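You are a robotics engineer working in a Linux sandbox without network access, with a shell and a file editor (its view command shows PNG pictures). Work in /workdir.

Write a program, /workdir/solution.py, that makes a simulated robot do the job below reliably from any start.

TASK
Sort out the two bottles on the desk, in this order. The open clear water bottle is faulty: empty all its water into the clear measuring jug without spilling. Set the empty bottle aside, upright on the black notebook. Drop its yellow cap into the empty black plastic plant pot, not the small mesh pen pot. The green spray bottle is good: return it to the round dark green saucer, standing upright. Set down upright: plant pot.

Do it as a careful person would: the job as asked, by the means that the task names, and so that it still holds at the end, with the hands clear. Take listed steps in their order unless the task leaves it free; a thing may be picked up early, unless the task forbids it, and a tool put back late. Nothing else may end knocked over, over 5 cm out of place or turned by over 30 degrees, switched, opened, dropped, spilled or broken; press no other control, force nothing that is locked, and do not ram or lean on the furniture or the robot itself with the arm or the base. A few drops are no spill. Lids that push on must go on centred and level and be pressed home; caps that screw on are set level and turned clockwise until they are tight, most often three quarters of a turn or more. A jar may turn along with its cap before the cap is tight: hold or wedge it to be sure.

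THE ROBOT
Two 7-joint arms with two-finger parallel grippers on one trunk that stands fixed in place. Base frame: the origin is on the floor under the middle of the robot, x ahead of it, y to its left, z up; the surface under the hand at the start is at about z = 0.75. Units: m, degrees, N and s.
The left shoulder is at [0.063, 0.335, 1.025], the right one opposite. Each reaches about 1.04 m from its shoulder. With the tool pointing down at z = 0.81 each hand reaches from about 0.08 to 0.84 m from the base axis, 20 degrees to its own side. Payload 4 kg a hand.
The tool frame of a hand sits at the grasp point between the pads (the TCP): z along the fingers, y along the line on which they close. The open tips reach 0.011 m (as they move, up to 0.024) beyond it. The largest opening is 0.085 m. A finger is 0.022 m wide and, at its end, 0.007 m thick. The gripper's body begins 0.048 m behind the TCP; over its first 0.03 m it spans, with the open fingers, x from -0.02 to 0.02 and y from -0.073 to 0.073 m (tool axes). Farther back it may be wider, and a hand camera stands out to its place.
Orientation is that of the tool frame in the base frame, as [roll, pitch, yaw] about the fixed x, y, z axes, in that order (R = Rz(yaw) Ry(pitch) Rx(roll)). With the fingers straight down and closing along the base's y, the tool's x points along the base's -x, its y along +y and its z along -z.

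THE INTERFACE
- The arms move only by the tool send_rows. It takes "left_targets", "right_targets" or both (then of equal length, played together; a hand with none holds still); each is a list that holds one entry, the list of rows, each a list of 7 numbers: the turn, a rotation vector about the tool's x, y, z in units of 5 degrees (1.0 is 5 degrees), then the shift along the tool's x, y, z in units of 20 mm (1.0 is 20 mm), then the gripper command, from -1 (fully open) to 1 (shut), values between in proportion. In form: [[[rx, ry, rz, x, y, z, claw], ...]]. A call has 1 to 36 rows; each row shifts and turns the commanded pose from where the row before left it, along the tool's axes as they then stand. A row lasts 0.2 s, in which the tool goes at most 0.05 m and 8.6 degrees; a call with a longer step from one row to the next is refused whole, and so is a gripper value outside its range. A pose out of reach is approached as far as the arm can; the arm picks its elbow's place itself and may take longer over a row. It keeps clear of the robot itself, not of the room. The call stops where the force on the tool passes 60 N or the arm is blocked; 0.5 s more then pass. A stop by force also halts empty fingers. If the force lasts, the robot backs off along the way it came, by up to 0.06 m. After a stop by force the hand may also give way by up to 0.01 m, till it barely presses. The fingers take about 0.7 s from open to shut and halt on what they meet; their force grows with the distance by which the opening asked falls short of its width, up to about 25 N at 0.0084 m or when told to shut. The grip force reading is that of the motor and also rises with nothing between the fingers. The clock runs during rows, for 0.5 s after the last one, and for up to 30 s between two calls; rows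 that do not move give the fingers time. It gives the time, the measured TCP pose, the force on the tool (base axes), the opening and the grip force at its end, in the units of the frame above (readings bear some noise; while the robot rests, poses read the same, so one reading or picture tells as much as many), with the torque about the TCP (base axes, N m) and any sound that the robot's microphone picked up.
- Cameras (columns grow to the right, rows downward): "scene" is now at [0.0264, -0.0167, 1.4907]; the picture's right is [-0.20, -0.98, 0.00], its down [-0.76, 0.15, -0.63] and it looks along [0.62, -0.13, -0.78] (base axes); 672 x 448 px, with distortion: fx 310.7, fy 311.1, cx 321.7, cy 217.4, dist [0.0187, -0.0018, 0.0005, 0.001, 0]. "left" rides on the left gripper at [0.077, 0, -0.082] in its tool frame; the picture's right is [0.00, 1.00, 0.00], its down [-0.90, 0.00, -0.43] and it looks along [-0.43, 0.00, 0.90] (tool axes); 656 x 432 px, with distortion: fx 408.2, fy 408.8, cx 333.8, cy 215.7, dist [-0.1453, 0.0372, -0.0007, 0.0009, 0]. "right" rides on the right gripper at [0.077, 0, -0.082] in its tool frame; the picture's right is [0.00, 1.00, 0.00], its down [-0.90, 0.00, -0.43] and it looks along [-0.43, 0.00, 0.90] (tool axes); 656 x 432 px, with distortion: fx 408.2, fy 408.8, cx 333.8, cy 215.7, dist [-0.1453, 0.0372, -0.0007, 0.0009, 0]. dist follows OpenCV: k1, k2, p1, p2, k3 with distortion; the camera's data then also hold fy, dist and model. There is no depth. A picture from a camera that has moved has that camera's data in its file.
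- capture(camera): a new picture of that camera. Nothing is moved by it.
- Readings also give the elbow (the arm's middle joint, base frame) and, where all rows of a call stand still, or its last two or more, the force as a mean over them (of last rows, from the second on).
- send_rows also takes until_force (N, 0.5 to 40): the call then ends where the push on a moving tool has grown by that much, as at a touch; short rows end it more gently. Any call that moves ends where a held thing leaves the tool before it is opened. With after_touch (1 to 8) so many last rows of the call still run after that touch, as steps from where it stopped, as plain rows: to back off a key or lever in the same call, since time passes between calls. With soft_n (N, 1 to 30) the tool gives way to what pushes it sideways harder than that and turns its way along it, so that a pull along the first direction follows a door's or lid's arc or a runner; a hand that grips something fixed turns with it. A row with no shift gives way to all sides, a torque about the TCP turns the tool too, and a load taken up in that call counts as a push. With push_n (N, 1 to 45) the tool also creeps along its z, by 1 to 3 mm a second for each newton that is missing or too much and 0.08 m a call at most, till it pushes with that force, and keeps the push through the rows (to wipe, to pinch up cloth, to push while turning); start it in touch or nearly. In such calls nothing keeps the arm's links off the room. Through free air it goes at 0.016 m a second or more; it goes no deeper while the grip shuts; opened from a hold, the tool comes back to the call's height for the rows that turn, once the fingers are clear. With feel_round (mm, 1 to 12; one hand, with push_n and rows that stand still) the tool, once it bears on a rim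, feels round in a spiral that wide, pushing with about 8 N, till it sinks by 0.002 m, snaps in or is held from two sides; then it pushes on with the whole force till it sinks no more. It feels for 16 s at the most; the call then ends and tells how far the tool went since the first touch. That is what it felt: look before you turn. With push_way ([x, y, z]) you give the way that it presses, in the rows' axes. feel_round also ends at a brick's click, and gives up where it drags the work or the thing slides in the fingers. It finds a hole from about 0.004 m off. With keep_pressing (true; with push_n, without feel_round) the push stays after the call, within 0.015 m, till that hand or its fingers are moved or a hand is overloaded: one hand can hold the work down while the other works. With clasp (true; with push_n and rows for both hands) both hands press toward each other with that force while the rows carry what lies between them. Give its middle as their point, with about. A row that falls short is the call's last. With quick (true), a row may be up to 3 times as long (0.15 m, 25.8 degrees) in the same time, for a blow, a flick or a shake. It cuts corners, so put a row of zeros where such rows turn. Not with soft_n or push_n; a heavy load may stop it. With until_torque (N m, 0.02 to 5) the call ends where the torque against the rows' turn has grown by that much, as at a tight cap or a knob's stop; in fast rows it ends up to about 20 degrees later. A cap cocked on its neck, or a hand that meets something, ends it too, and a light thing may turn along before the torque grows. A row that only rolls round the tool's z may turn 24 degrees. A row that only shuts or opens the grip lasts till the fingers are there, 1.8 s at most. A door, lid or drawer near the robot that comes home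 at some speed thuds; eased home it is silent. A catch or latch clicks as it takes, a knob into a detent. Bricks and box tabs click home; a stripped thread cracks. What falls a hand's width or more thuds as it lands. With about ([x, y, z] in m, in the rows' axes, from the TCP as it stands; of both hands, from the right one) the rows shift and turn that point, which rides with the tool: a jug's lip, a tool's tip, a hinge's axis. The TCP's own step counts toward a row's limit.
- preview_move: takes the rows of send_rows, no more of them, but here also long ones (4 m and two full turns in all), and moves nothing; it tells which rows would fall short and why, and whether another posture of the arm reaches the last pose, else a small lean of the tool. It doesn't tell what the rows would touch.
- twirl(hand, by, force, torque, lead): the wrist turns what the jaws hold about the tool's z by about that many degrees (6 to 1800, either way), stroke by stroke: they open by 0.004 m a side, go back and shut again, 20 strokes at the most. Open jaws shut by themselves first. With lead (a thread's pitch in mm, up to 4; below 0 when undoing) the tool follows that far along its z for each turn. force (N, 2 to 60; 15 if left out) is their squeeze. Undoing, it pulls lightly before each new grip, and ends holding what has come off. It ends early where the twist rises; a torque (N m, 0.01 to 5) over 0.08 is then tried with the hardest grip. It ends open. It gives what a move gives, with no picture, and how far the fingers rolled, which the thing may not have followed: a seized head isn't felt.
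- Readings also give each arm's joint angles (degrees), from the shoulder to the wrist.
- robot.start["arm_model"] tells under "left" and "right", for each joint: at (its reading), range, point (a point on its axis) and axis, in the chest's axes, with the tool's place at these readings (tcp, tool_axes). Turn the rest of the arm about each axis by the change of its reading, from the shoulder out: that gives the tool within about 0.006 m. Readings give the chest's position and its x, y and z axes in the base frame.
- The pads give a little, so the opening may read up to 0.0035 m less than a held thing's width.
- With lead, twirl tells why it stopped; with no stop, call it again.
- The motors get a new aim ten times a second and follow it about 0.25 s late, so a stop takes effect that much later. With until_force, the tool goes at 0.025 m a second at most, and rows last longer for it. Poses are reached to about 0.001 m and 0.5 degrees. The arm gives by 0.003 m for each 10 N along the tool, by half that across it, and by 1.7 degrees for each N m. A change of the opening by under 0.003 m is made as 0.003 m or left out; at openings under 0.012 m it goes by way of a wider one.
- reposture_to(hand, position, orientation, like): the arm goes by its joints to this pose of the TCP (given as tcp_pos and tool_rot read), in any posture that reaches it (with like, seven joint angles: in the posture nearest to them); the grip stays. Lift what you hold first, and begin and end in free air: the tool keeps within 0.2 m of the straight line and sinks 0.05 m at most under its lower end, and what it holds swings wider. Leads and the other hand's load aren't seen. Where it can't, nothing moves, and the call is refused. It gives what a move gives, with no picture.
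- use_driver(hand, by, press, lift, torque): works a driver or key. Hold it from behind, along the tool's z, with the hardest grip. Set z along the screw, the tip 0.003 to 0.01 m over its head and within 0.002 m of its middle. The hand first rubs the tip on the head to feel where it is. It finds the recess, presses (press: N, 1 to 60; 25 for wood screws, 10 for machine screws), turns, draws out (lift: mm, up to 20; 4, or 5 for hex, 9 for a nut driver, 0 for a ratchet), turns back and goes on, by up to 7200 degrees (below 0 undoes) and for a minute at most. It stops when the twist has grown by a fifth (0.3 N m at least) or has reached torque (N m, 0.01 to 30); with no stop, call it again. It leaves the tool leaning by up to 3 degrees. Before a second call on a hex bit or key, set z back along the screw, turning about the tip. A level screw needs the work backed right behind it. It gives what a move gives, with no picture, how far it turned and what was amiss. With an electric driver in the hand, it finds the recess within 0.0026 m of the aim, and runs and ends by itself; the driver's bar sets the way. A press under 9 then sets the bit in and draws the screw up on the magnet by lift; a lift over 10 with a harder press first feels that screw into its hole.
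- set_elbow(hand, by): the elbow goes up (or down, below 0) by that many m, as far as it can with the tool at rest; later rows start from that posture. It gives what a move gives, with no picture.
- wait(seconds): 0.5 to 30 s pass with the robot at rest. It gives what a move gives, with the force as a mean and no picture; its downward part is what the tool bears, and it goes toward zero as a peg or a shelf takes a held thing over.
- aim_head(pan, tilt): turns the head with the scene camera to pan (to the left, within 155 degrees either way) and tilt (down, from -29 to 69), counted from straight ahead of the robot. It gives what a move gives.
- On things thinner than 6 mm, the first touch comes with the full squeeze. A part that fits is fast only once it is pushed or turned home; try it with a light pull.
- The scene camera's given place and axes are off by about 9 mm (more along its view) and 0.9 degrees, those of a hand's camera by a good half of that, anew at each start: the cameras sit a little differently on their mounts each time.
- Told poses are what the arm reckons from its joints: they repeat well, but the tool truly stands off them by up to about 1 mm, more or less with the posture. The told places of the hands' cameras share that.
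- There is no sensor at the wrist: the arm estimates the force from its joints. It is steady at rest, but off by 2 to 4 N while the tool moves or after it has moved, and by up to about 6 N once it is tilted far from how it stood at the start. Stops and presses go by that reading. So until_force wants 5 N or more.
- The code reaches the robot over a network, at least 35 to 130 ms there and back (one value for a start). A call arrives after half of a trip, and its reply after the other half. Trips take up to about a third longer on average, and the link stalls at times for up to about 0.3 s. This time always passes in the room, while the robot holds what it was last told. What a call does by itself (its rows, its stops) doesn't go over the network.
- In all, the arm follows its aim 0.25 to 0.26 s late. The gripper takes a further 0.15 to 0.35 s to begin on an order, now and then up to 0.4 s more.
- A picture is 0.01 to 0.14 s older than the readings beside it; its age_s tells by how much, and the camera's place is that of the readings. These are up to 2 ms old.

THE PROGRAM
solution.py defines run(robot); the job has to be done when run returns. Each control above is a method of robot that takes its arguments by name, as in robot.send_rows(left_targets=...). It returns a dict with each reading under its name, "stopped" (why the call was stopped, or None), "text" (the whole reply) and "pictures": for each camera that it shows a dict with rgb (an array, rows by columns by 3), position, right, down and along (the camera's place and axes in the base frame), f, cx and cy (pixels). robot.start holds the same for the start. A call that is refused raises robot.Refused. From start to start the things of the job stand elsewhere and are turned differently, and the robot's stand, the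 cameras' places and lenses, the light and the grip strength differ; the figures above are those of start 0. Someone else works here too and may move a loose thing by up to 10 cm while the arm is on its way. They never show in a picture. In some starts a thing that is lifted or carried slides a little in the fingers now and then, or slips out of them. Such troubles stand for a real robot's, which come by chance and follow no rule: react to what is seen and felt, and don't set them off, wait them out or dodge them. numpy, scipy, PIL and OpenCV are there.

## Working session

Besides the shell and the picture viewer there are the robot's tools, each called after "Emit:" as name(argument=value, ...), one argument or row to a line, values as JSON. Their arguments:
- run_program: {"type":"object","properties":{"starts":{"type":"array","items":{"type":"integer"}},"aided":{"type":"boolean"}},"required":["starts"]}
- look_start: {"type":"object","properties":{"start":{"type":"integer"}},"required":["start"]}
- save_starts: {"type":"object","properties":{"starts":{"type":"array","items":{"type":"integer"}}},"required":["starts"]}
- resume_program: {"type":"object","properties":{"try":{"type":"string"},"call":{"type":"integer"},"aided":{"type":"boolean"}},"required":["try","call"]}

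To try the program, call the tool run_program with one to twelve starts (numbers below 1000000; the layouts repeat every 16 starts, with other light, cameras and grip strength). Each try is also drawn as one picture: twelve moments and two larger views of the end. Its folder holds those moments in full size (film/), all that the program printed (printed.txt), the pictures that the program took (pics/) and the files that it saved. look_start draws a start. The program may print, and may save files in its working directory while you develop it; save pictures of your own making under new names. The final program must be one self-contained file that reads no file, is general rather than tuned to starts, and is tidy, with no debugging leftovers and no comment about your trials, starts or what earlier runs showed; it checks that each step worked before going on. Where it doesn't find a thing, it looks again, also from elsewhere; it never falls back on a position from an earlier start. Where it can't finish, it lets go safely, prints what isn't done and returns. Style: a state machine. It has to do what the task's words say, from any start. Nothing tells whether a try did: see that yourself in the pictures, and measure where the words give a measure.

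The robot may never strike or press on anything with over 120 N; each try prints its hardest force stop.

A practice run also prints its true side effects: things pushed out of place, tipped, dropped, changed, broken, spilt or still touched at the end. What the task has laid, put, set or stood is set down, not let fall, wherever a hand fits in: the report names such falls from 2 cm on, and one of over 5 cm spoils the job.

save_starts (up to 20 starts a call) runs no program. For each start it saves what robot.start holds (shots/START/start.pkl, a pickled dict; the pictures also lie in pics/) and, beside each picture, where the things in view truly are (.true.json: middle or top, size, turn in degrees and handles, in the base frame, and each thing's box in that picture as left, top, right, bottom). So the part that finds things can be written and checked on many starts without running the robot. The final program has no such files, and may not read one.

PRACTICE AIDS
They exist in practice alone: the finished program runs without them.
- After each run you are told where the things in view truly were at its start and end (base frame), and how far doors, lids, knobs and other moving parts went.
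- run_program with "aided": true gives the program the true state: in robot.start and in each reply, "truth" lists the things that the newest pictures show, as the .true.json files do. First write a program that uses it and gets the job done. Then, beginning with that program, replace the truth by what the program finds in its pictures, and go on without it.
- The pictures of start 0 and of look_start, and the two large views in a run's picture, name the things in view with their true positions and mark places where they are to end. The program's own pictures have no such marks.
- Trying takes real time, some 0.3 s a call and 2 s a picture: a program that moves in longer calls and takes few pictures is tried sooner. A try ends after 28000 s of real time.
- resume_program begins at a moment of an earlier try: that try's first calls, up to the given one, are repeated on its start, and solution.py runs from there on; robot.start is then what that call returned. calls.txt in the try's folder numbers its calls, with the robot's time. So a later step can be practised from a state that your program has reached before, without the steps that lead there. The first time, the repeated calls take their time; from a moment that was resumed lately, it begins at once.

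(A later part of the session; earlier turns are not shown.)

```bash
cd /workdir && cat src/30_rig.py src/40_vision.py | head -c 29500
```

```text
# ---------------------------------------------------------------- the robot's controls

class Rig:
    """The robot with its latest readings, moved by poses instead of rows."""

    def __init__(self, robot):
        self.robot = robot
        self.readings = robot.start
        chest = np.array(robot.start["chest position"])
        self.arms = {side: ArmModel(robot.start["arm_model"][side], chest) for side in OTHER}
        self.claws = {"left": -1.0, "right": -1.0}

    def call(self, control, **arguments):
        try:
            self.readings = getattr(self.robot, control)(**arguments)
        except self.robot.Refused as refusal:
            raise Setback(f"{control} was refused: {refusal}") from None
        return self.readings["stopped"]

    def pose(self, side):
        axes = Rotation.from_euler("xyz", self.readings[f"{side}_tool_rot"], degrees=True).as_matrix()
        return np.array(self.readings[f"{side}_tcp_pos"]), axes

    def joints(self, side):
        return np.radians(self.readings[f"{side}_joint angles"])

    def gap(self, side):
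        return self.readings[f"{side}_finger_gap"]

    def balls(self, side):
        """The whole arm as it stands, as balls."""
        points = self.arms[side].forward(self.joints(side)[None])[2]
        pedestal = [(*points[0, 1] - drop * UP, 0.055) for drop in (0, 0.1, 0.2)]
        return np.vstack([placed(hand_balls(self.gap(side)), *self.pose(side)),
                          ArmModel.link_balls(points)[0], pedestal])

    def send(self, side, poses, **options):
        """Plays closely spaced poses, one to a row; tells why the arm stopped, if it did."""
        for first in range(0, len(poses), 36):
            rows, (at, frame) = [], self.pose(side)
            for position, axes in poses[first:first + 36]:
                twist = Rotation.from_matrix(frame.T @ axes).as_rotvec(degrees=True)
                rows.append([*(twist / 5).tolist(), *(frame.T @ (position - at) / 0.02).tolist(), self.claws[side]])
                at, frame = position, axes
            stopped = self.call("send_rows", **{f"{side}_targets": [rows]}, **options)
            if stopped:
                return stopped
            if np.linalg.norm(self.pose(side)[0] - at) > 0.01 or np.abs(self.pose(side)[1] - frame).max() > 0.06:
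                raise Setback(f"the {side} hand fell short of its pose")
        return None

    def spaced(self, side, keys, step, turn_step):
        keys = [self.pose(side), *keys]
        return [pose for leg in zip(keys, keys[1:]) for pose in between(*leg, step, turn_step)]

    def move(self, side, keys, step=0.03, turn_step=6.0, **options):
        """Moves straight from key pose to key pose; step and turn_step set the pace."""
        stopped = self.send(side, self.spaced(side, keys, step, turn_step), **options)
        if stopped:
            raise Setback(f"the {side} hand was stopped: {stopped}")

    def swing(self, side, goal, reach=50):
        """Takes the joints straight to a posture, in legs short enough to stay on that line."""
        start = self.joints(side)
        legs = int(np.ceil(np.abs(goal - start)[:6].max() / np.radians(reach) + 1e-6))
        for leg in range(1, legs + 1):
            q = start + (goal - start) * leg / legs
            position, axes = (part[0] for part in self.arms[side].forward(q[None])[:2])
            try:
                stopped = self.call("reposture_to", hand=side, position=position.tolist(), like=np.degrees(q).tolist(),
                                    orientation=Rotation.from_matrix(axes).as_euler("xyz", degrees=True).tolist())
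            except Setback:
                if reach < 15:
                    raise
                return self.swing(side, goal, reach / 2)
            if stopped:
                raise Setback(f"the {side} arm was stopped: {stopped}")

    def grip(self, side, gap):
        """Drives the fingers to that opening and tells the one that they reach."""
        self.claws[side] = float(np.clip(1 - 2 * gap / FULL_GAP, -1, 1))
        self.call("send_rows", **{f"{side}_targets": [[[0, 0, 0, 0, 0, 0, self.claws[side]]]]})
        return self.gap(side)

    def reach_in(self, side, keys):
        """Goes gently to a grip; a touch right at the end is the fingertips on the desk."""
        if self.send(side, self.spaced(side, keys, 0.005, 6), until_force=12):
            if np.linalg.norm(self.pose(side)[0] - keys[-1][0]) > 0.009:
                raise Setback(f"the {side} hand met something on its way in")
            self.move(side, [raised(self.pose(side), 0.003)])

    def lower_till_touch(self, side, pose):
        """Feels down toward a pose at which a touch is due; an early touch has to come twice."""
        last = np.inf
        while self.send(side, self.spaced(side, [raised(pose, -0.015)], 0.0015, 1), until_force=5):
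            above = self.pose(side)[0][2] - pose[0][2]
            if self.gap(side) < 0.004 or above < 0.005 or last - above < 0.003:
                break
            last = above

    def picture(self, camera):
        return self.robot.capture(camera=camera)["pictures"][camera]


# ---------------------------------------------------------------- how things look

def lathe(*profile, sides=16):
    """The corners of a round body from its rings: height and radius, or half widths along x and y."""
    circle = heading(np.arange(sides) * 360 / sides)
    return np.vstack([circle * (ring[1], ring[-1], 0) + ring[0] * UP for ring in profile])


def block(xs, ys, zs):
    return np.array(list(product(xs, ys, zs)), float)


def slab(half_width, *profile):
    """The corners of a flat body from those of its side: x and height."""
    return np.array([(x, y, z) for x, z in profile for y in (-half_width, half_width)])


@dataclass
class Part:
    """A convex piece of a thing, and the tones in one of which it stands out, each with a telling contrast."""
    tones: dict
    corners: np.ndarray
    weight: float = 1.0
    solid: float = 0.5          # its filling's share of the score; the rest is its outline's
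    line: bool = False          # its outline is a thin line instead of a step
    screens: bool = False       # it may hide the thing's other parts


@dataclass
class Look:
    """A thing's parts, the bulkiest first, and the score from which it counts as seen."""
    parts: list
    enough: float
    yaws: tuple = (0,)
    lies: tuple = ()            # how it may lie once fallen over: the height of its axis, tilt and roll
    bulk: int = 1               # so many of its parts look much the same at any yaw


LOOKS = {
    "pot": Look([Part({"black": 0.5}, lathe((0, 0.048), (POT_HEIGHT, POT_RADIUS)))], 0.55),
    "notebook": Look([Part({"grey": 0.5}, block((-1, 1), (-1, 1), (0, 1)) * (*NOTEBOOK_HALF, NOTEBOOK_HEIGHT))],
                     0.5, range(0, 180, 15)),
    "saucer": Look([Part({"moss": 0.5}, lathe((0, 0.085), (SAUCER_HEIGHT, SAUCER_RADIUS), sides=24))], 0.55),
    "mug": Look([Part({"blue": 0.5}, lathe((0, 0.038), (0.085, 0.039)))], 0.5),
    "tambourine": Look([Part({"white": 0.5}, lathe((0.045, 0.098), (0.048, 0.098), sides=24))], 0.65),
    "sprayer": Look([Part({"green": 0.5}, lathe((0, 0.036, 0.022), (0.015, 0.04, 0.025), (0.08, 0.04, 0.025),
                                                (0.135, 0.015))),
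                     Part({"white": 0.5}, slab(0.011, (-0.043, 0.197), (-0.043, 0.224), (0.025, 0.224), (0.039, 0.186)),
                          screens=True),
                     Part({"orange": 0.5}, lathe((0.162, 0.0155), (0.181, 0.0155), sides=12), 0.4),
                     Part({"orange": 0.5}, block((-0.059, -0.046), (-0.008, 0.008), (0.203, 0.219)), 0.5),
                     Part({"orange": 0.5}, block((-0.044, -0.034), (-0.006, 0.006), (0.16, 0.192)), 0.3)],
                    0.45, range(0, 360, 20), ((0.027, 93, 90), (0.027, 93, -90), (0.043, 85, 180))),
    "bottle": Look([Part({"cool": 0.1, "label": 0.35}, lathe((0.06, 0.0325), (0.113, 0.0325)), 1.0, 0.3),
                    Part({"verdure": 0.08, "yellow": 0.25}, lathe((0.195, 0.016), (0.2, 0.016)), 1.3, 0.1),
                    Part({"verdure": 0.03}, lathe((0.112, 0.0325), sides=24), 0.45, 0, line=True),
                    Part({"verdure": 0.03}, lathe((0.061, 0.0325), sides=24), 0.25, 0, line=True)],
                   0.6, lies=((BOTTLE_RADIUS, 90, 0),)),
    "jug": Look([Part({"glass": 0.14, "verdure": 0.02}, lathe((0, 0.049), (JUG_HEIGHT, JUG_RADIUS), sides=24), 1, 0.1),
                 Part({"glass": 0.16}, lathe((0.003, 0.049), sides=24), 0.8, 0.1),
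                 Part({"glass": 0.05}, lathe((JUG_HEIGHT, JUG_RADIUS), sides=24), 1.0, 0, line=True),
                 Part({"glass": 0.14, "verdure": 0.02}, block((0.092, 0.1), (-0.008, 0.008), (0.035, 0.118)), 0.7, 0.3),
                 Part({"glass": 0.14}, block((0.06, 0.096), (-0.008, 0.008), (0.124, 0.133)), 0.4, 0.3)],
                0.5, range(0, 360, 12), bulk=3),
    "memory stick": Look([Part({"yellow": 0.5}, block((-0.02, 0.02), (-0.0095, 0.0095), (0, 0.008)))],
                         0.8, range(0, 180, 20)),
    "cap": Look([Part({"yellow": 0.5}, lathe((0, CAP_RADIUS), (CAP_HEIGHT, CAP_RADIUS - 0.001)))],
                0.62, lies=((CAP_RADIUS, 90, 0),)),
}
TAKEN_RADII = {"pot": 0.065, "mug": 0.055, "tambourine": 0.115, "sprayer": 0.04, "bottle": 0.045, "jug": 0.06}
BALL = lathe((-0.9, 0.45), (0, 1.05), (0.9, 0.45), sides=6)


def hand_bodies(gap):
    """The gripper as convex bodies in the tool frame: the fingers, then the wrist and the camera."""
    tip, half = fingertip(gap), gap / 2
    pad = block((-0.011, 0.011), (half, half + 0.008), (tip - 0.0375, tip))
    finger = np.vstack([block((-0.008, 0.008), (half, half + 0.014), (tip - 0.012,)),
                        block((-0.018, 0.018), (half - 0.004, half + 0.028), (tip - 0.062,)),
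                        block((-0.018, 0.018), (0.005, 0.05 + gap / 6), (-0.08,))])
    return [pad, pad * (1, -1, 1), finger, finger * (1, -1, 1),
            lathe((-0.055, 0.02, 0.04), (-0.1, 0.045), (-0.25, 0.045), sides=8),
            block((0.04, 0.1), (-0.03, 0.03), (-0.17, -0.085))]


def robot_bodies(rig, camera):
    """What of the robot may stand in that camera's way."""
    bodies = []
    for side in OTHER:
        position, axes = rig.pose(side)
        bodies += [position + body @ axes.T for body in hand_bodies(rig.gap(side))[:4 if side == camera else None]]
        if side != camera:
            joints = rig.arms[side].forward(rig.joints(side)[None])[2][0]
            ends = [*joints[1::2], position - 0.2 * axes[:, 2]]
            bodies += [np.vstack([start + 0.05 * BALL, end + 0.05 * BALL]) for start, end in zip(ends, ends[1:])]
    return bodies


# ---------------------------------------------------------------- seeing

COARSE, FINE = 0.008, 0.002     # how far off an outline may be at the start and the end of a search


def ramp(value, zero, one):
    return np.clip((value - zero) / (one - zero), 0, 1)


def desk_grid(step, area):
    x, y = np.meshgrid(*(np.arange(low, high, step) for low, high in area.T))
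    return np.column_stack([x.ravel(), y.ravel(), np.full(x.size, DESK)])


class View:
    """A picture split into tones, with its camera and with what stands in its way."""

    DIRECTIONS = heading(np.arange(24) * 15.0 + 4)[:, :2]
    SPOTS = 40

    def __init__(self, picture, robot=()):
        self.position = np.array(picture["position"], float)
        self.axes = np.array([picture["right"], picture["down"], picture["along"]], float).T
        self.focal = np.array([picture["f"], picture.get("fy", picture["f"])])
        self.centre = np.array([picture["cx"], picture["cy"]])
        self.lens = picture.get("dist", [0.0] * 5)
        self.robot = list(robot)
        self.cover = np.empty(picture["rgb"].shape[:2], np.float32)     # the depth of what is in the way
        self.hide([])
        self.tones = self._tones(picture["rgb"])

    def remounted(self, error):
        """The view with its camera shifted and turned, both in its own axes."""
        view = copy(self)
        view.position = self.position + self.axes @ error[:3]
        view.axes = self.axes @ Rotation.from_rotvec(error[3:], degrees=True).as_matrix()
        return view

    def project(self, points):
        """The pixels and depths of points."""
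        local = (points - self.position) @ self.axes
        depth = np.maximum(local[..., 2], 1e-3)
        x, y = local[..., 0] / depth, local[..., 1] / depth
        k1, k2, p1, p2, k3 = self.lens
        square = np.minimum(x * x + y * y, 2.0)
        swell = 1 + square * (k1 + square * (k2 + square * k3)) + 2 * (p1 * y + p2 * x)
        return np.stack([x * swell + p2 * square, y * swell + p1 * square], axis=-1) * self.focal + self.centre, depth

    def _tones(self, rgb):
        """How much each pixel is of each tone, judged against the desk's wood."""
        red, green, blue = cv2.split(np.log(cv2.GaussianBlur(rgb.astype(np.float32), (0, 0), 0.7) + 4))
        red, blue = red - green, blue - green
        warmth = 0.57 * (red - 0.08) - 0.82 * (blue + 0.19)         # from neutral toward wood
        verdure = -0.82 * (red - 0.08) - 0.57 * (blue + 0.19)       # from both toward green
        pixels = self.project(desk_grid(0.01, DESK_AREA + [[0.08, 0.1], [-0.1, 0]]))[0]
        wood = np.hstack([self._sample(channel, pixels[:, None]) for channel in (warmth, verdure, green)])
        wood = wood[(np.abs(wood - (0.33, 0, 4.45)) < (0.23, 0.12, 0.6)).all(axis=1)]
        wood = (np.median(wood, axis=0) if len(wood) > 20 else np.array([0.3, 0.0, 4.48])).tolist()
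        light, verdure = green - wood[2], verdure - wood[1]
        pale = ramp(cv2.GaussianBlur(warmth, (0, 0), 0.8), wood[0], -0.03)
        limits = {"yellow": [ramp(0.4 * light - blue, 0.65, 1.0), ramp(light, -0.5, -0.2),
                             ramp(red, 0.5, 0.38), ramp(red, -0.15, 0)],
                  "orange": [ramp(blue, -0.75, -1.15), ramp(red, 0.33, 0.48)],
                  "green": [ramp(red, 0.0, -0.3), ramp(blue, -0.2, -0.4), ramp(light, -1.0, -0.7)],
                  "white": [ramp(light, 0.15, 0.45), ramp(blue, -0.52, -0.36)],
                  "label": [ramp(light + 0.6 * pale, 0.15, 0.85), ramp(pale, 0.0, 0.4)],
                  "blue": [ramp(blue, 0.0, 0.25), ramp(red, -0.1, -0.3)],
                  "black": [ramp(light, -0.35, -0.8), ramp(warmth - wood[0], 0.12, -0.05), ramp(verdure, 0.28, 0.18)],
                  "moss": [ramp(verdure, 0.07, 0.2), ramp(light, 0.25, 0), ramp(red, -0.5, -0.3), ramp(blue, 0, -0.1)],
                  "grey": [ramp(pale, 0.25, 0.75), ramp(light, 0.6, 0.35), ramp(light, -1.1, -0.8),
                           ramp(np.abs(verdure), 0.2, 0.1)]}
        tones = {name: np.min(each, axis=0) for name, each in limits.items()}
        tones["label"] = np.maximum(tones["label"], 0.6 * tones["green"])
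        tones["bare"] = 1 - pale
        tones["cool"] = -red
        tones["verdure"] = cv2.GaussianBlur(verdure, (0, 0), 0.7)
        tones["glass"] = cv2.GaussianBlur(0.25 * light - 3 * warmth, (0, 0), 0.6)
        tones["metal"] = light - 1.5 * warmth
        return tones

    @staticmethod
    def _sample(image, pixels, smoothing=cv2.INTER_LINEAR):
        """The image's values at the pixels, and zero outside it."""
        grid = np.clip(pixels, -9, 9999).astype(np.float32).reshape(len(pixels), -1, 2)
        return cv2.remap(image, grid, None, smoothing, borderMode=cv2.BORDER_CONSTANT).reshape(pixels.shape[:-1])

    def tone_at(self, tone, points):
        return self._sample(self.tones[tone], self.project(points)[0][:, None])[:, 0]

    def hide(self, bodies):
        """Marks as hidden just what lies behind the robot or these convex bodies."""
        self.cover = np.full_like(self.cover, np.inf)
        for pixels, depth in sorted(map(self.project, self.robot + bodies), key=lambda body: -body[1].mean()):
            if (depth > 0.02).sum() > 2:
                hull = cv2.convexHull(pixels[depth > 0.02].astype(np.int32))
                cv2.fillConvexPoly(self.cover, hull, float(depth.mean()))

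    def _outline(self, pixels):
        """Evenly spaced spots on the hull of each set of pixels, and the outward normals there."""
        corners = np.take_along_axis(pixels, (pixels @ self.DIRECTIONS.T).argmax(axis=1)[..., None], axis=1)
        edges = np.roll(corners, -1, axis=1) - corners
        lengths = np.linalg.norm(edges, axis=2) + 1e-9
        ends = np.cumsum(lengths, axis=1)
        marks = ends[:, -1:] * (np.arange(self.SPOTS) + 0.5) / self.SPOTS
        pick = np.arange(len(pixels))[:, None], (ends[:, None] < marks[..., None]).sum(axis=2)
        along = edges[pick] / lengths[pick][..., None]
        return corners[pick] + along * (marks - ends[pick] + lengths[pick])[..., None], along[..., ::-1] * (1, -1)

    def _match(self, part, pixels, depths, screens, slack):
        """For each pose of a part, how well the picture bears it out and how much of it is in sight."""
        depth = depths.mean(axis=1, keepdims=True)
        spots, normals = self._outline(pixels)
        spokes = spots - spots.mean(axis=1, keepdims=True)
        step = normals * np.maximum(1.8, slack * self.focal[0] / depth)[..., None]
        within = spots - spokes * np.resize((0.15, 0.55, 0.3, 0.8), self.SPOTS)[:, None]
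        places = np.stack([spots, spots - step, spots + step, within, spots + 0.2 * spokes + 2 * step], axis=1)
        seen = (self._sample(self.cover, places[:, 2:4], cv2.INTER_NEAREST) > depth[..., None]).all(axis=1)
        seen &= depths.min(axis=1, keepdims=True) > 0.02
        for screen, screen_depths in screens:
            inside = (spots @ self.DIRECTIONS.T < (screen @ self.DIRECTIONS.T).max(axis=1, keepdims=True)).all(axis=2)
            seen &= ~(inside & (screen_depths.mean(axis=1, keepdims=True) < depth))
        evidence = []
        for tone, contrast in part.tones.items():
            on, inner, outer, filling, halo = np.moveaxis(self._sample(self.tones[tone], places), 1, 0) / contrast
            changes = np.array([on - (inner + outer) / 2 if part.line else inner - outer, (filling - halo) / 2])
            changes = np.clip(changes, -1, 1) * np.interp(np.abs(changes), (4, 8), (1, 0.2))    # glaring ones are alien
            evidence.append((1 - part.solid, part.solid) @ (changes * seen).mean(axis=2))
        return np.max(evidence, axis=0), seen.mean(axis=1)

    def match(self, parts, feet, axes, slack):
        """The same for a whole thing, by its parts' weights."""
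        shapes = [self.project(feet[:, None] + part.corners @ np.swapaxes(axes, 1, 2)) for part in parts]
        results = [self._match(part, *shape, [screen for other, screen in zip(parts, shapes)
                                              if other.screens and other is not part], slack)
                   for part, shape in zip(parts, shapes)]
        return np.average(results, axis=0, weights=[part.weight for part in parts])


def likeness(parts, views, feet, axes, slack):
    """How well the views show a thing at each pose, about 1 at best; glimpses and far views count for less."""
    evidence, seen = np.stack([view.match(parts, feet, axes, slack) for view in views], axis=1)
    nearness = np.array([1 / (0.05 + ((feet - view.position) ** 2).sum(axis=1)) for view in views])
    mean = (nearness * evidence).sum(axis=0) / ((nearness * seen).sum(axis=0) + 0.4)
    return mean * 1.35 * seen.sum(axis=0) / (seen.sum(axis=0) + 0.3)


def climb(rate, guesses, spread, rounds=12, brood=192):
    """The best-rated parameters near the guesses: ever fewer of them breed ever closer variations."""
    random = np.random.default_rng(0)
    scores = rate(guesses, COARSE)
    for number in range(rounds):
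        best = np.argsort(-scores)[:max(1, 32 >> number // 2)]
        changes = random.normal(size=(len(best), brood // len(best), len(spread))) * spread * 0.8 ** number
        young = np.concatenate([guesses[best, None], guesses[best, None] + changes], axis=1)
        rated = rate(young.reshape(-1, len(spread)), max(FINE, COARSE * 0.8 ** number)).reshape(young.shape[:2])
        guesses, scores = young[np.arange(len(best)), rated.argmax(axis=1)], rated.max(axis=1)
    return guesses[scores.argmax()], float(scores.max())


def fit(look, views, area, support, lie=None, leanings=()):
    """The pose in the area at which the views show a thing best, and its score.

    Leanings are discs (centre, radius) with what it adds to the score, or takes from it, to be there.
    A guess is the middle of the bulkiest part over its support, and yaw, tilt and roll.
    """
    middle = look.parts[0].corners[:, 2].mean()
    height, tilt, roll = lie or (middle, 0, 0)

    def poses(guesses):
        axes = Rotation.from_euler("ZYZ", guesses[:, 3:], degrees=True).as_matrix()
        return guesses[:, :3] + support(guesses[:, :3])[:, None] * UP - middle * axes[:, :, 2], axes

    def rate(guesses, slack, parts=look.parts):
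        score = likeness(parts, views, *poses(guesses), slack)
        for centre, radius, bonus in leanings:
            score += bonus * (np.linalg.norm(guesses[:, :2] - centre[:2], axis=1) < radius)
        return score - 0.02 * (np.abs(guesses[:, 2] - height) / 0.01 + np.abs(guesses[:, 4] - tilt) / 6)

    guesses = desk_grid(0.012, area)[:, :2]
    guesses = np.hstack([guesses, np.tile((height, 0, tilt, roll), (len(guesses), 1))])
    yaws = range(0, 360, 15) if lie else look.yaws
    if len(yaws) > 1:
        best = guesses[np.argsort(-rate(guesses, COARSE, look.parts[:look.bulk]))[:50]]
        guesses = np.vstack([best + (0, 0, 0, yaw, 0, 0) for yaw in yaws])
    spread = (0.005, 0.005, 0.003, 5, 2, 6) if lie else (0.005, 0.005, 0, 10, 0, 0)
    guess, score = climb(rate, guesses, np.array(spread), rounds=14 if lie else 12)
    return Thing(*(each[0] for each in poses(guess[None]))), score


def around(point, reach):
    return np.array([point[:2] - reach, point[:2] + reach])


def level(height):
    """A support that is the same everywhere."""
    return lambda points: np.full(len(points), height)


CAMERAS = ("scene", "left", "right")
MOUNT_ERRORS = np.array([[0.007] * 3 + [0.7] * 3, [0.004] * 3 + [0.4] * 3, [0.004] * 3 + [0.4] * 3])


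class Eyes:
    """Takes pictures and keeps track of where the things are."""

    def __init__(self, rig):
        self.rig = rig
        self.things = {}
        self.hunch = None           # the likeliest place of the last thing that was not found
        self.mounts = None          # how each camera truly sits
        self.latest = []            # views from all cameras
        self.first_views = [self._as_told(camera, rig.robot.start["pictures"][camera]) for camera in CAMERAS]

    def _as_told(self, camera, picture):
        pads = [] if camera == "scene" else self._pads(View(picture), self.rig.pose(camera), self.rig.gap(camera))
        return camera, View(picture, robot_bodies(self.rig, camera)), pads

    @staticmethod
    def _pads(view, pose, gap):
        """Where the light edges of a hand's open pads are, and where its own camera shows them."""
        position, axes = pose
        edge = block((0.011,), (gap / 2 + 0.0003, gap / 2 + 0.006), (-0.0265, 0.011))
        parts = [Part({"metal": 0.4}, edge * (1, sign, 1), solid=0) for sign in (1, -1)]

        def rate(shifts, slack):
            return likeness(parts, [view], position + shifts, np.tile(axes, (len(shifts), 1, 1)), slack / 5)

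        shift, score = climb(rate, np.random.default_rng(0).normal(0, 0.0045, (1500, 3)), np.full(3, 0.0012), rounds=14)
        points = [position + axes @ part.corners.mean(axis=0) for part in parts]
        return [(point, view.project(point + shift)[0]) for point in points if score > 0.7]

    def _gauge(self, told):
        """Measures how the cameras sit, by the pads and by plain things that several pictures show."""
        sightings = [(camera, view, -1, *pad) for camera, view, pads in told for pad in pads]
        landmarks = [LOOKS[name] for name in ("pot", "notebook", "saucer", "mug", "tambourine", "sprayer")]
        for number, look in enumerate(landmarks):
            rough, middle = fit(look, [told[0][1]], DESK_AREA, level(DESK))[0], look.parts[0].corners[:, 2].mean()
            for camera, view, _ in told:
                thing, _ = fit(look, [view], around(rough.foot, 0.04), level(DESK))
                evidence, seen = view.match(look.parts, thing.foot[None], thing.axes[None], FINE)[:, 0]
                if seen > 0.7 and evidence > 0.58 * seen:
                    sightings.append((camera, view, number, rough.at(middle), view.project(thing.at(middle))[0]))

        def mounts(unknowns):
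            return dict(zip(CAMERAS, unknowns[:18].reshape(3, 6) * MOUNT_ERRORS))

        def misfit(unknowns):
            errors, shifts = mounts(unknowns), np.pad(0.05 * unknowns[18:].reshape(-1, 2), (0, 1))
            misses = [(view.remounted(errors[camera]).project(point + shifts[number])[0] - pixel) / 1.2
                      for camera, view, number, point, pixel in sightings]
            return np.concatenate([unknowns, *misses])

        self.mounts = mounts(least_squares(misfit, np.zeros(18 + 2 * len(landmarks)), loss="soft_l1").x)

    def view(self, camera):
        return View(self.rig.picture(camera), robot_bodies(self.rig, camera)).remounted(self.mounts[camera])

    def all_views(self):
        """A view from each camera; the first time, the cameras are gauged as well."""
        if self.mounts:
            self.latest = [self.view(camera) for camera in CAMERAS]
        else:
            told = [self._as_told(camera, self.rig.picture(camera)) for camera in CAMERAS]
            self._gauge(told + self.first_views)
            self.latest = [view.remounted(self.mounts[camera]) for camera, view, _ in told]
        return self.latest

    def clutter(self, grasp):
        """The share of the desk under a grasp's open fingers that no view shows to be bare."""
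        position, axes = grasp.poses[-1]
        across = grasp.hold.opening / 2 + np.array([0, 0.008, 0.016, 0.028])
        spots = at_height(position, DESK) + block((-0.014, 0, 0.014), (*across, *-across), (0,)) @ axes.T * (1, 1, 0)
        return 1 - float(np.max([view.tone_at("bare", spots) for view in self.latest], axis=0).mean())

    def support(self, points):
        """The level of what lies under each point."""
        levels = np.full(len(points), DESK)
        if "notebook" in self.things:
            local = (points - self.things["notebook"].foot) @ self.things["notebook"].axes
            levels[(np.abs(local[:, :2]) < NOTEBOOK_HALF).all(axis=1)] += NOTEBOOK_HEIGHT
        if "saucer" in self.things:
            levels[np.linalg.norm((points - self.things["saucer"].foot)[:, :2], axis=1) < SAUCER_RADIUS] += SAUCER_FLOOR
        return levels

    def _taken_places(self, name):
        """Where a thing is not likely to be, since another is there; the memory stick is as yellow as the cap."""
        radii = {**TAKEN_RADII, "memory stick": 0.05} if name == "cap" else TAKEN_RADII
        guests = ("bottle", "sprayer") if name in ("notebook", "saucer") else ()
        return [(thing.at(0.06), radii[other], -0.5) for other, thing in self.things.items()
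                if other in radii and other not in (name, *guests) and thing.foot[2] < CLUTTER_TOP]

    def _hide_others(self, views, *names):
        bodies = [thing.foot + part.corners @ thing.axes.T for name, thing in self.things.items()
                  if name in ("pot", "mug", "sprayer", "bottle") and name not in names for part in LOOKS[name].parts]
        for view in views:
            view.hide(bodies)

    def find(self, name, views, reach=None):
        """Looks for a thing within reach of its last place, or anywhere, and notes where it is."""
        look, last = LOOKS[name], self.things.get(name)
        middle = last and last.at(look.parts[0].corners[:, 2].mean())
        area = around(middle, reach) if reach else ROLLING_AREA if name == "cap" else DESK_AREA
        support = self.support if name in ("bottle", "cap", "sprayer") else level(DESK)
        leanings = self._taken_places(name) + ([(middle, 0.02, 0.12)] if last else [])
        self._hide_others(views, name)
        thing, score = fit(look, views, area, support, leanings=leanings)
        if score < look.enough + 0.15 or last and not last.upright:
            fallen = [fit(look, views, area, level(DESK), lie, leanings) for lie in look.lies]
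            thing, score = max([(thing, score + 0.05), *fallen], key=lambda each: each[1])
            score -= 0.05
        if score < look.enough:
            self.hunch = thing.at(0.03)
            return None
        self.things[name] = thing
        return thing

    def has_moved(self, name, views):
        """Whether the views clearly show a standing thing away from its place."""
        look, last = LOOKS[name], self.things[name]
        self._hide_others(views, name)
        thing, score = fit(look, views, around(last.foot, MOVED), level(last.foot[2]),
                           leanings=[*self._taken_places(name), (last.foot, 0.025, 0.25)])
        return score > look.enough and apart(thing.foot, last.foot) > 0.03

    def cap_in_pot(self, view):
        """Whether a yellow patch shows on the pot's black floor, however the cap has come to lie."""
        foot = self.things["pot"].foot
        floor = desk_grid(0.002, around(foot, POT_RADIUS))
        floor = floor[
```

```bash
cd /workdir && cat src/30_rig.py src/40_vision.py | tail -c +29400
```

```text
.things["pot"].foot
        floor = desk_grid(0.002, around(foot, POT_RADIUS))
        floor = floor[np.linalg.norm(floor - foot, axis=1) < 0.05] + CAP_HEIGHT * UP
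        return (view.tone_at("yellow", floor) > 0.15).mean() > 0.01 and view.tone_at("black", floor).mean() > 0.3

    def water_came(self, before, after):
        """Whether the jug's floor, unlike the desk round it, has changed between two like views."""
        foot = self.things["jug"].at(0.01)
        floor, desk = (foot + lathe(*((0, radius) for radius in radii), sides=36)
                       for radii in ((0.015, 0.025, 0.035, 0.045), (0.08, 0.09, 0.1)))
        floor, desk = (after.tone_at("glass", points) - before.tone_at("glass", points) for points in (floor, desk))
        return np.abs(floor - np.median(desk)).mean() > 0.09

    def as_held(self, hold, pose, views):
        """The hold after any slide or pivot between the pads that the views show."""
        position, axes = pose

        def holds(guesses):
            pivot = Rotation.from_rotvec(guesses[:, 2:] * (0, 1, 0), degrees=True).as_matrix()
            return pivot @ hold.foot + guesses[:, :2] @ np.eye(3)[::2], pivot @ hold.axes

        def rate(guesses, slack):
            feet, turned = holds(guesses)
            return (likeness(LOOKS[hold.name].parts, views, position + feet @ axes.T, axes @ turned, slack)
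                    - np.abs(guesses) @ (1.5, 1.5, 0.003))

        self._hide_others(views, hold.name)
        unchanged = climb(rate, np.zeros((1, 3)), np.array([0.001, 0.001, 0.5]), rounds=8)[1]
        guesses = block(np.linspace(-0.03, 0.03, 13), np.linspace(-0.03, 0.03, 13), np.linspace(-30, 30, 13))
        guess, score = climb(rate, guesses, np.array([0.003, 0.003, 2]))
        if score < max(0.5, unchanged + 0.15):
            return hold
        foot, turned = (each[0] for each in holds(guess[None]))
        return replace(hold, foot=foot, axes=turned)
```

```bash
cd /workdir && cat src/50_ways.py
```

```text
# ---------------------------------------------------------------- ways to do the steps

POUR_TILTS = (0, 30, 50, 60, 70, 80, 90, 100, 110, 120, 130)
DRY_TILTS = 4                   # so many of them come before any water runs
HIGH_LEVEL = DESK + JUG_HEIGHT + 0.04      # a thing carried at this level passes over the jug
EASY_REACH = {"bottle": np.array([0.62, 0.25, HIGH_LEVEL]), "sprayer": np.array([0.62, -0.3, HIGH_LEVEL])}
HOVER = 0.035                   # a held thing waits this high over its place
SAG = 0.048                     # the spray bottle passes this high: it may sag, or drop clear of the fingers
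NO_BALLS = np.zeros((0, 4))

SHAPES = {      # things that get carried, as balls in their own frames
    "bottle": np.array([(0, 0, z, r) for z, r in ((0.02, 0.036), (0.055, 0.034), (0.09, 0.034), (0.125, 0.033),
                                                  (0.16, 0.024), (0.185, 0.016), (0.203, 0.016))]),
    "cap": np.array([(0, 0, 0.007, 0.016)]),
    "sprayer": np.array([(0, 0, 0.04, 0.042), (0, 0, 0.09, 0.038), (0, 0, 0.14, 0.025),
                         (0.015, 0, 0.2, 0.028), (-0.035, 0, 0.195, 0.032)]),
}
COLUMNS = {     # things that stay, as columns along their own x: place, radius, height, taper
    "jug": [(0, JUG_RADIUS + 0.003, JUG_HEIGHT, 0.07), (-0.056, 0.016, JUG_HEIGHT, 0.1), (0.083, 0.022, 0.135, 0)],
    "pot": [(0, POT_RADIUS + 0.002, POT_HEIGHT, 0.14)],
    "mug": [(0, 0.075, 0.095, 0)],
    "tambourine": [(0, 0.105, 0.048, 0)],
}

FALLEN_GRIPS = {    # height on the thing, its half widths there, the fingers' opening, the hand's rolls and leans
    "bottle": [(0.09, (0.031, 0.031), FULL_GAP, (0, -20, 20), (28, 16)),
               (0.199, (0.015, 0.015), 0.056, (0, -20, 20), (30, 50, 10, -10))],
    "sprayer": [(0.078, (0.04, 0.025), FULL_GAP, (0, -12, 12), (28, 18, 9))],
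}


def columns_of(name, thing):
    """A thing as the columns of a Space."""
    if name in SHAPES:
        return [(x, y, radius, z + radius, 0) for x, y, z, radius in placed(SHAPES[name], thing.foot, thing.axes)]
    return [(*(thing.foot + place * thing.axes[:, 0])[:2], radius, thing.foot[2] + height, taper)
            for place, radius, height, taper in COLUMNS.get(name, ())]


@dataclass
class Hold:
    """A thing in the fingers: its foot and axes in the tool frame, and the gap that it makes."""
    name: str
    foot: np.ndarray
    axes: np.ndarray
    gap: float
    opening: float              # of the fingers as they come and go
    doubted: bool = False       # a step has failed with this hold

    @classmethod
    def of(cls, name, thing, pose, gap, opening=FULL_GAP):
        position, axes = pose
        return cls(name, axes.T @ (thing.foot - position), axes.T @ thing.axes, gap, opening)

    def thing(self, pose):
        return Thing(pose[0] + pose[1] @ self.foot, pose[1] @ self.axes)

    def balls(self):
        return placed(SHAPES[self.name], self.foot, self.axes)

    def at_level(self, pose, foot_level):
        """The pose, raised or lowered till the thing's foot is at that level."""
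        return raised(pose, foot_level - self.thing(pose).foot[2])

    def tool_pose(self, point, jaw_yaw, height=0.0, lean=np.eye(3)):
        """The tool pose that has the thing's axis, at that height above its foot, at the point.

        The thing is upright with the tool's y on the bearing jaw_yaw, and is then turned by lean.
        """
        upright = self.axes.T
        axes = lean @ turn(UP, jaw_yaw - bearing(upright[:, 1])) @ upright
        return point - axes @ (self.foot + height * self.axes[:, 2]), axes


@dataclass
class Grasp(Way):
    """A way by a lookout and a poised pose to a grip. Labels that differ just in their first item share a hold."""
    hold: Hold = None


def sighting(target, axes, distance):
    """The pose with these axes from which the hand's camera has the target in its middle."""
    return target - axes @ (CAMERA_PLACE + distance * turn((0, 1, 0), -CAMERA_LEAN)[:, 2]), axes


def view_ways(target, yaws, pitches, distances, blockers):
    """Poses from which the hand's camera looks at the target and the desk round it, past the blockers."""
    ways, spots = [], at_height(target, DESK) + lathe((0, 0.07), (target[2] - DESK, 0.06), sides=8)
    for yaw, pitch, distance in product(yaws, pitches, distances):
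        eye = target - distance * tool_axes(yaw, pitch)[:, 2]
        rays, offsets = spots - eye, blockers[:, None, :3] - eye
        shares = np.clip((offsets * rays).sum(axis=2) / (rays ** 2).sum(axis=1), 0, 1)
        aside = np.linalg.norm(offsets - shares[..., None] * rays, axis=2) - blockers[:, 3:]
        hidden = ramp(aside.min(axis=0), 0.03, 0).mean()
        cost = (distance - distances[0]) + 0.002 * abs(pitch - pitches[0]) + 2 * hidden
        ways += [Way([sighting(target, tool_axes(yaw, pitch - CAMERA_LEAN, True), distance)], cost),
                 Way([sighting(target, tool_axes(yaw, pitch + CAMERA_LEAN), distance)], cost + 0.15)]
    return ways


def bottle_grasps(bottle):
    """Round the bottle's label from the side, the camera on top."""
    ways = []
    for yaw, (dip, height, short) in product(range(-115, 41, 5), ((25, 0.085, 0.006), (32, 0.092, 0.009))):
        grip = (bottle.at(height) - short * heading(yaw), tool_axes(yaw, dip, True))
        poses = [sighting(bottle.at(0.11), tool_axes(yaw, 38, True), 0.34), raised(backed(grip, 0.05), 0.085), grip]
        ways.append(Grasp(poses, 0.02 * (dip - 25), (yaw, dip), Hold.of("bottle", Thing(bottle.foot), grip, 0.0615)))
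    return ways


def cap_grasps(cap):
    """Round the cap from above, the tips just off the surface; one on its edge is taken the same way."""
    if not cap.upright:
        cap = Thing(cap.at(CAP_HEIGHT / 2) - CAP_RADIUS * UP)
    ways = []
    for yaw, dip in product(range(-180, 180, 15), (90, 78, 102, 66, 114, 54, 126, 42)):
        axes = tool_axes(yaw, dip, True)
        tips = at_height(cap.foot + 0.01 * axes[:, 2], cap.foot[2] + 0.0025 + 0.011 * abs(axes[2, 0]))
        grip = (tips - fingertip(2 * CAP_RADIUS) * axes[:, 2], axes)
        ways.append(Grasp([sighting(cap.foot, axes, 0.37), backed(grip, 0.07), grip], 0.008 * abs(dip - 90), (yaw, dip),
                          Hold.of("cap", cap, grip, 0.0315, 0.06)))
    return ways


def sprayer_grasps(sprayer):
    """By the sides of the spray head, well behind the trigger; a head taken askew turns into the jaws."""
    ways = []
    for askew, end, dip, flipped in product((0, -12, 12, -24, 24, -35, 35), (0, 180), (90, 70, 50), (True, False)):
        seated = Thing(sprayer.foot, turn(UP, askew) @ sprayer.axes)
        axes = tool_axes(bearing(seated.axes[:, 0]) + end, dip, flipped)
        grip = (sprayer.at(0.206) + 0.002 * sprayer.axes[:, 0] - 0.003 * axes[:, 2], axes)
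        ways.append(Grasp([sighting(sprayer.at(0.18), axes, 0.28), backed(grip, 0.06), grip],
                          0.015 * abs(askew) + 0.002 * (90 - dip), (askew, end, dip, flipped),
                          Hold.of("sprayer", seated, grip, 0.024)))
    return ways


def fallen_grasps(name, thing):
    """Across a bottle that lies on its side; the hand's lean becomes its dip once the bottle stands."""
    ways = []
    for height, half_widths, opening, rolls, leans in FALLEN_GRIPS[name]:
        for roll, lean, flipped in product(rolls, leans, (True, False)):
            if flipped or lean <= 10:
                axes, looking = (turn(thing.axes[:, 2], roll) @ tool_axes(bearing(thing.axes[:, 2]), 90 + each, flipped)
                                 for each in (lean, -12 if flipped else 12))
                _, across, deep = np.linalg.norm(axes.T @ thing.axes[:, :2] * half_widths, axis=1)
                grip = (thing.at(height) - max(0.002, deep - 0.028 + 0.00025 * lean) * axes[:, 2], axes)
                ways.append(Grasp([sighting(thing.at(0.11), looking, 0.34), backed(grip, 0.08), grip],
                                  0.2 * (not flipped) + 0.006 * abs(roll) + 0.003 * abs(lean - leans[0]),
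                                  (roll, height, lean, flipped), Hold.of(name, thing, grip, 2 * across, opening)))
    return ways


def lifts(hold, grip, foot_level):
    """Ways up from the grip; a fallen bottle is righted in the air, where the hand has room to turn."""
    thing = hold.thing(grip)
    if hold.name == "cap":      # it may lie under an overhang
        return [Way([backed(grip, 0.07), hold.at_level(backed(grip, 0.07), foot_level)], label=0)]
    if thing.upright:
        return [Way([hold.at_level(grip, foot_level)], label=0)]
    hinge, tilt = heading(bearing(thing.axes[:, 2]) - 90), angle_between(thing.axes[:, 2], UP)

    def pose(twist, share):
        axes = turn(UP, twist * ramp(share, 0, 0.7)) @ turn(hinge, tilt * ramp(share, 0.4, 1)) @ grip[1]
        return hold.at_level((grip[0] + share * (EASY_REACH[hold.name] - grip[0]), axes), HIGH_LEVEL)

    return [Way([pose(twist, share) for share in np.linspace(0, 1, 7)], 0.001 * abs(twist), twist)
            for twist in range(-210, 211, 30)]


def pours(hold, jug, space):
    """Ways to tip the bottle over the jug, its lip as low as the hand allows."""
    ways = []
    for jaw_yaw, side in product(range(-210, 1, 15), (0, 180)):
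        toward, poses = heading(jaw_yaw + side), []
        for tilt in POUR_TILTS:
            lip = jug.at(JUG_HEIGHT + 0.03) - np.interp(tilt, (0, 50), (0.12, 0.02)) * toward
            pose = hold.tool_pose(lip, jaw_yaw, BOTTLE_HEIGHT, turn(np.cross(UP, toward), tilt))
            poses.append(raised(pose, max(0.0, space.lift_needed(pose, space.wanted))))
        poses[0] = hold.at_level(poses[0], HIGH_LEVEL)
        fall = hold.thing(poses[POUR_TILTS.index(90)]).at(BOTTLE_HEIGHT)[2] - DESK - JUG_HEIGHT
        ways.append(Way(poses, 3 * fall, (jaw_yaw, side)))
    return ways


def set_downs(hold, spot, route=()):
    """Ways to stand the held thing on a spot: along the route, hovering, down, and the hand drawn off and up."""
    ways = []
    for jaw_yaw in range(-180, 180, 15):
        poses = [hold.tool_pose(foot, jaw_yaw) for foot in (*route, spot + HOVER * UP, spot)]
        off = backed(poses[-1], 0.085)
        ways.append(Way([*poses, off, raised(off, max(0.03, DESK + 0.25 - off[0][2]))], label=jaw_yaw))
    return ways


def cap_drops(pot):
    """Ways to hold the cap over the pot, then just inside its mouth, and then to look in from above."""
    ways = []
    for yaw in range(-180, 180, 20):
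        inside = (pot.at(POT_HEIGHT + 0.005), tool_axes(yaw, 90, True))
        ways.append(Way([raised(inside, 0.12), inside, raised(inside, 0.18)], label=yaw))
    return ways


def labelled(ways, label):
    return next(way for way in ways if way.label == label)


def stretch(ways, steps):
    """The ways, cut down to a slice of their poses."""
    return [replace(way, poses=way.poses[steps]) for way in ways]
```

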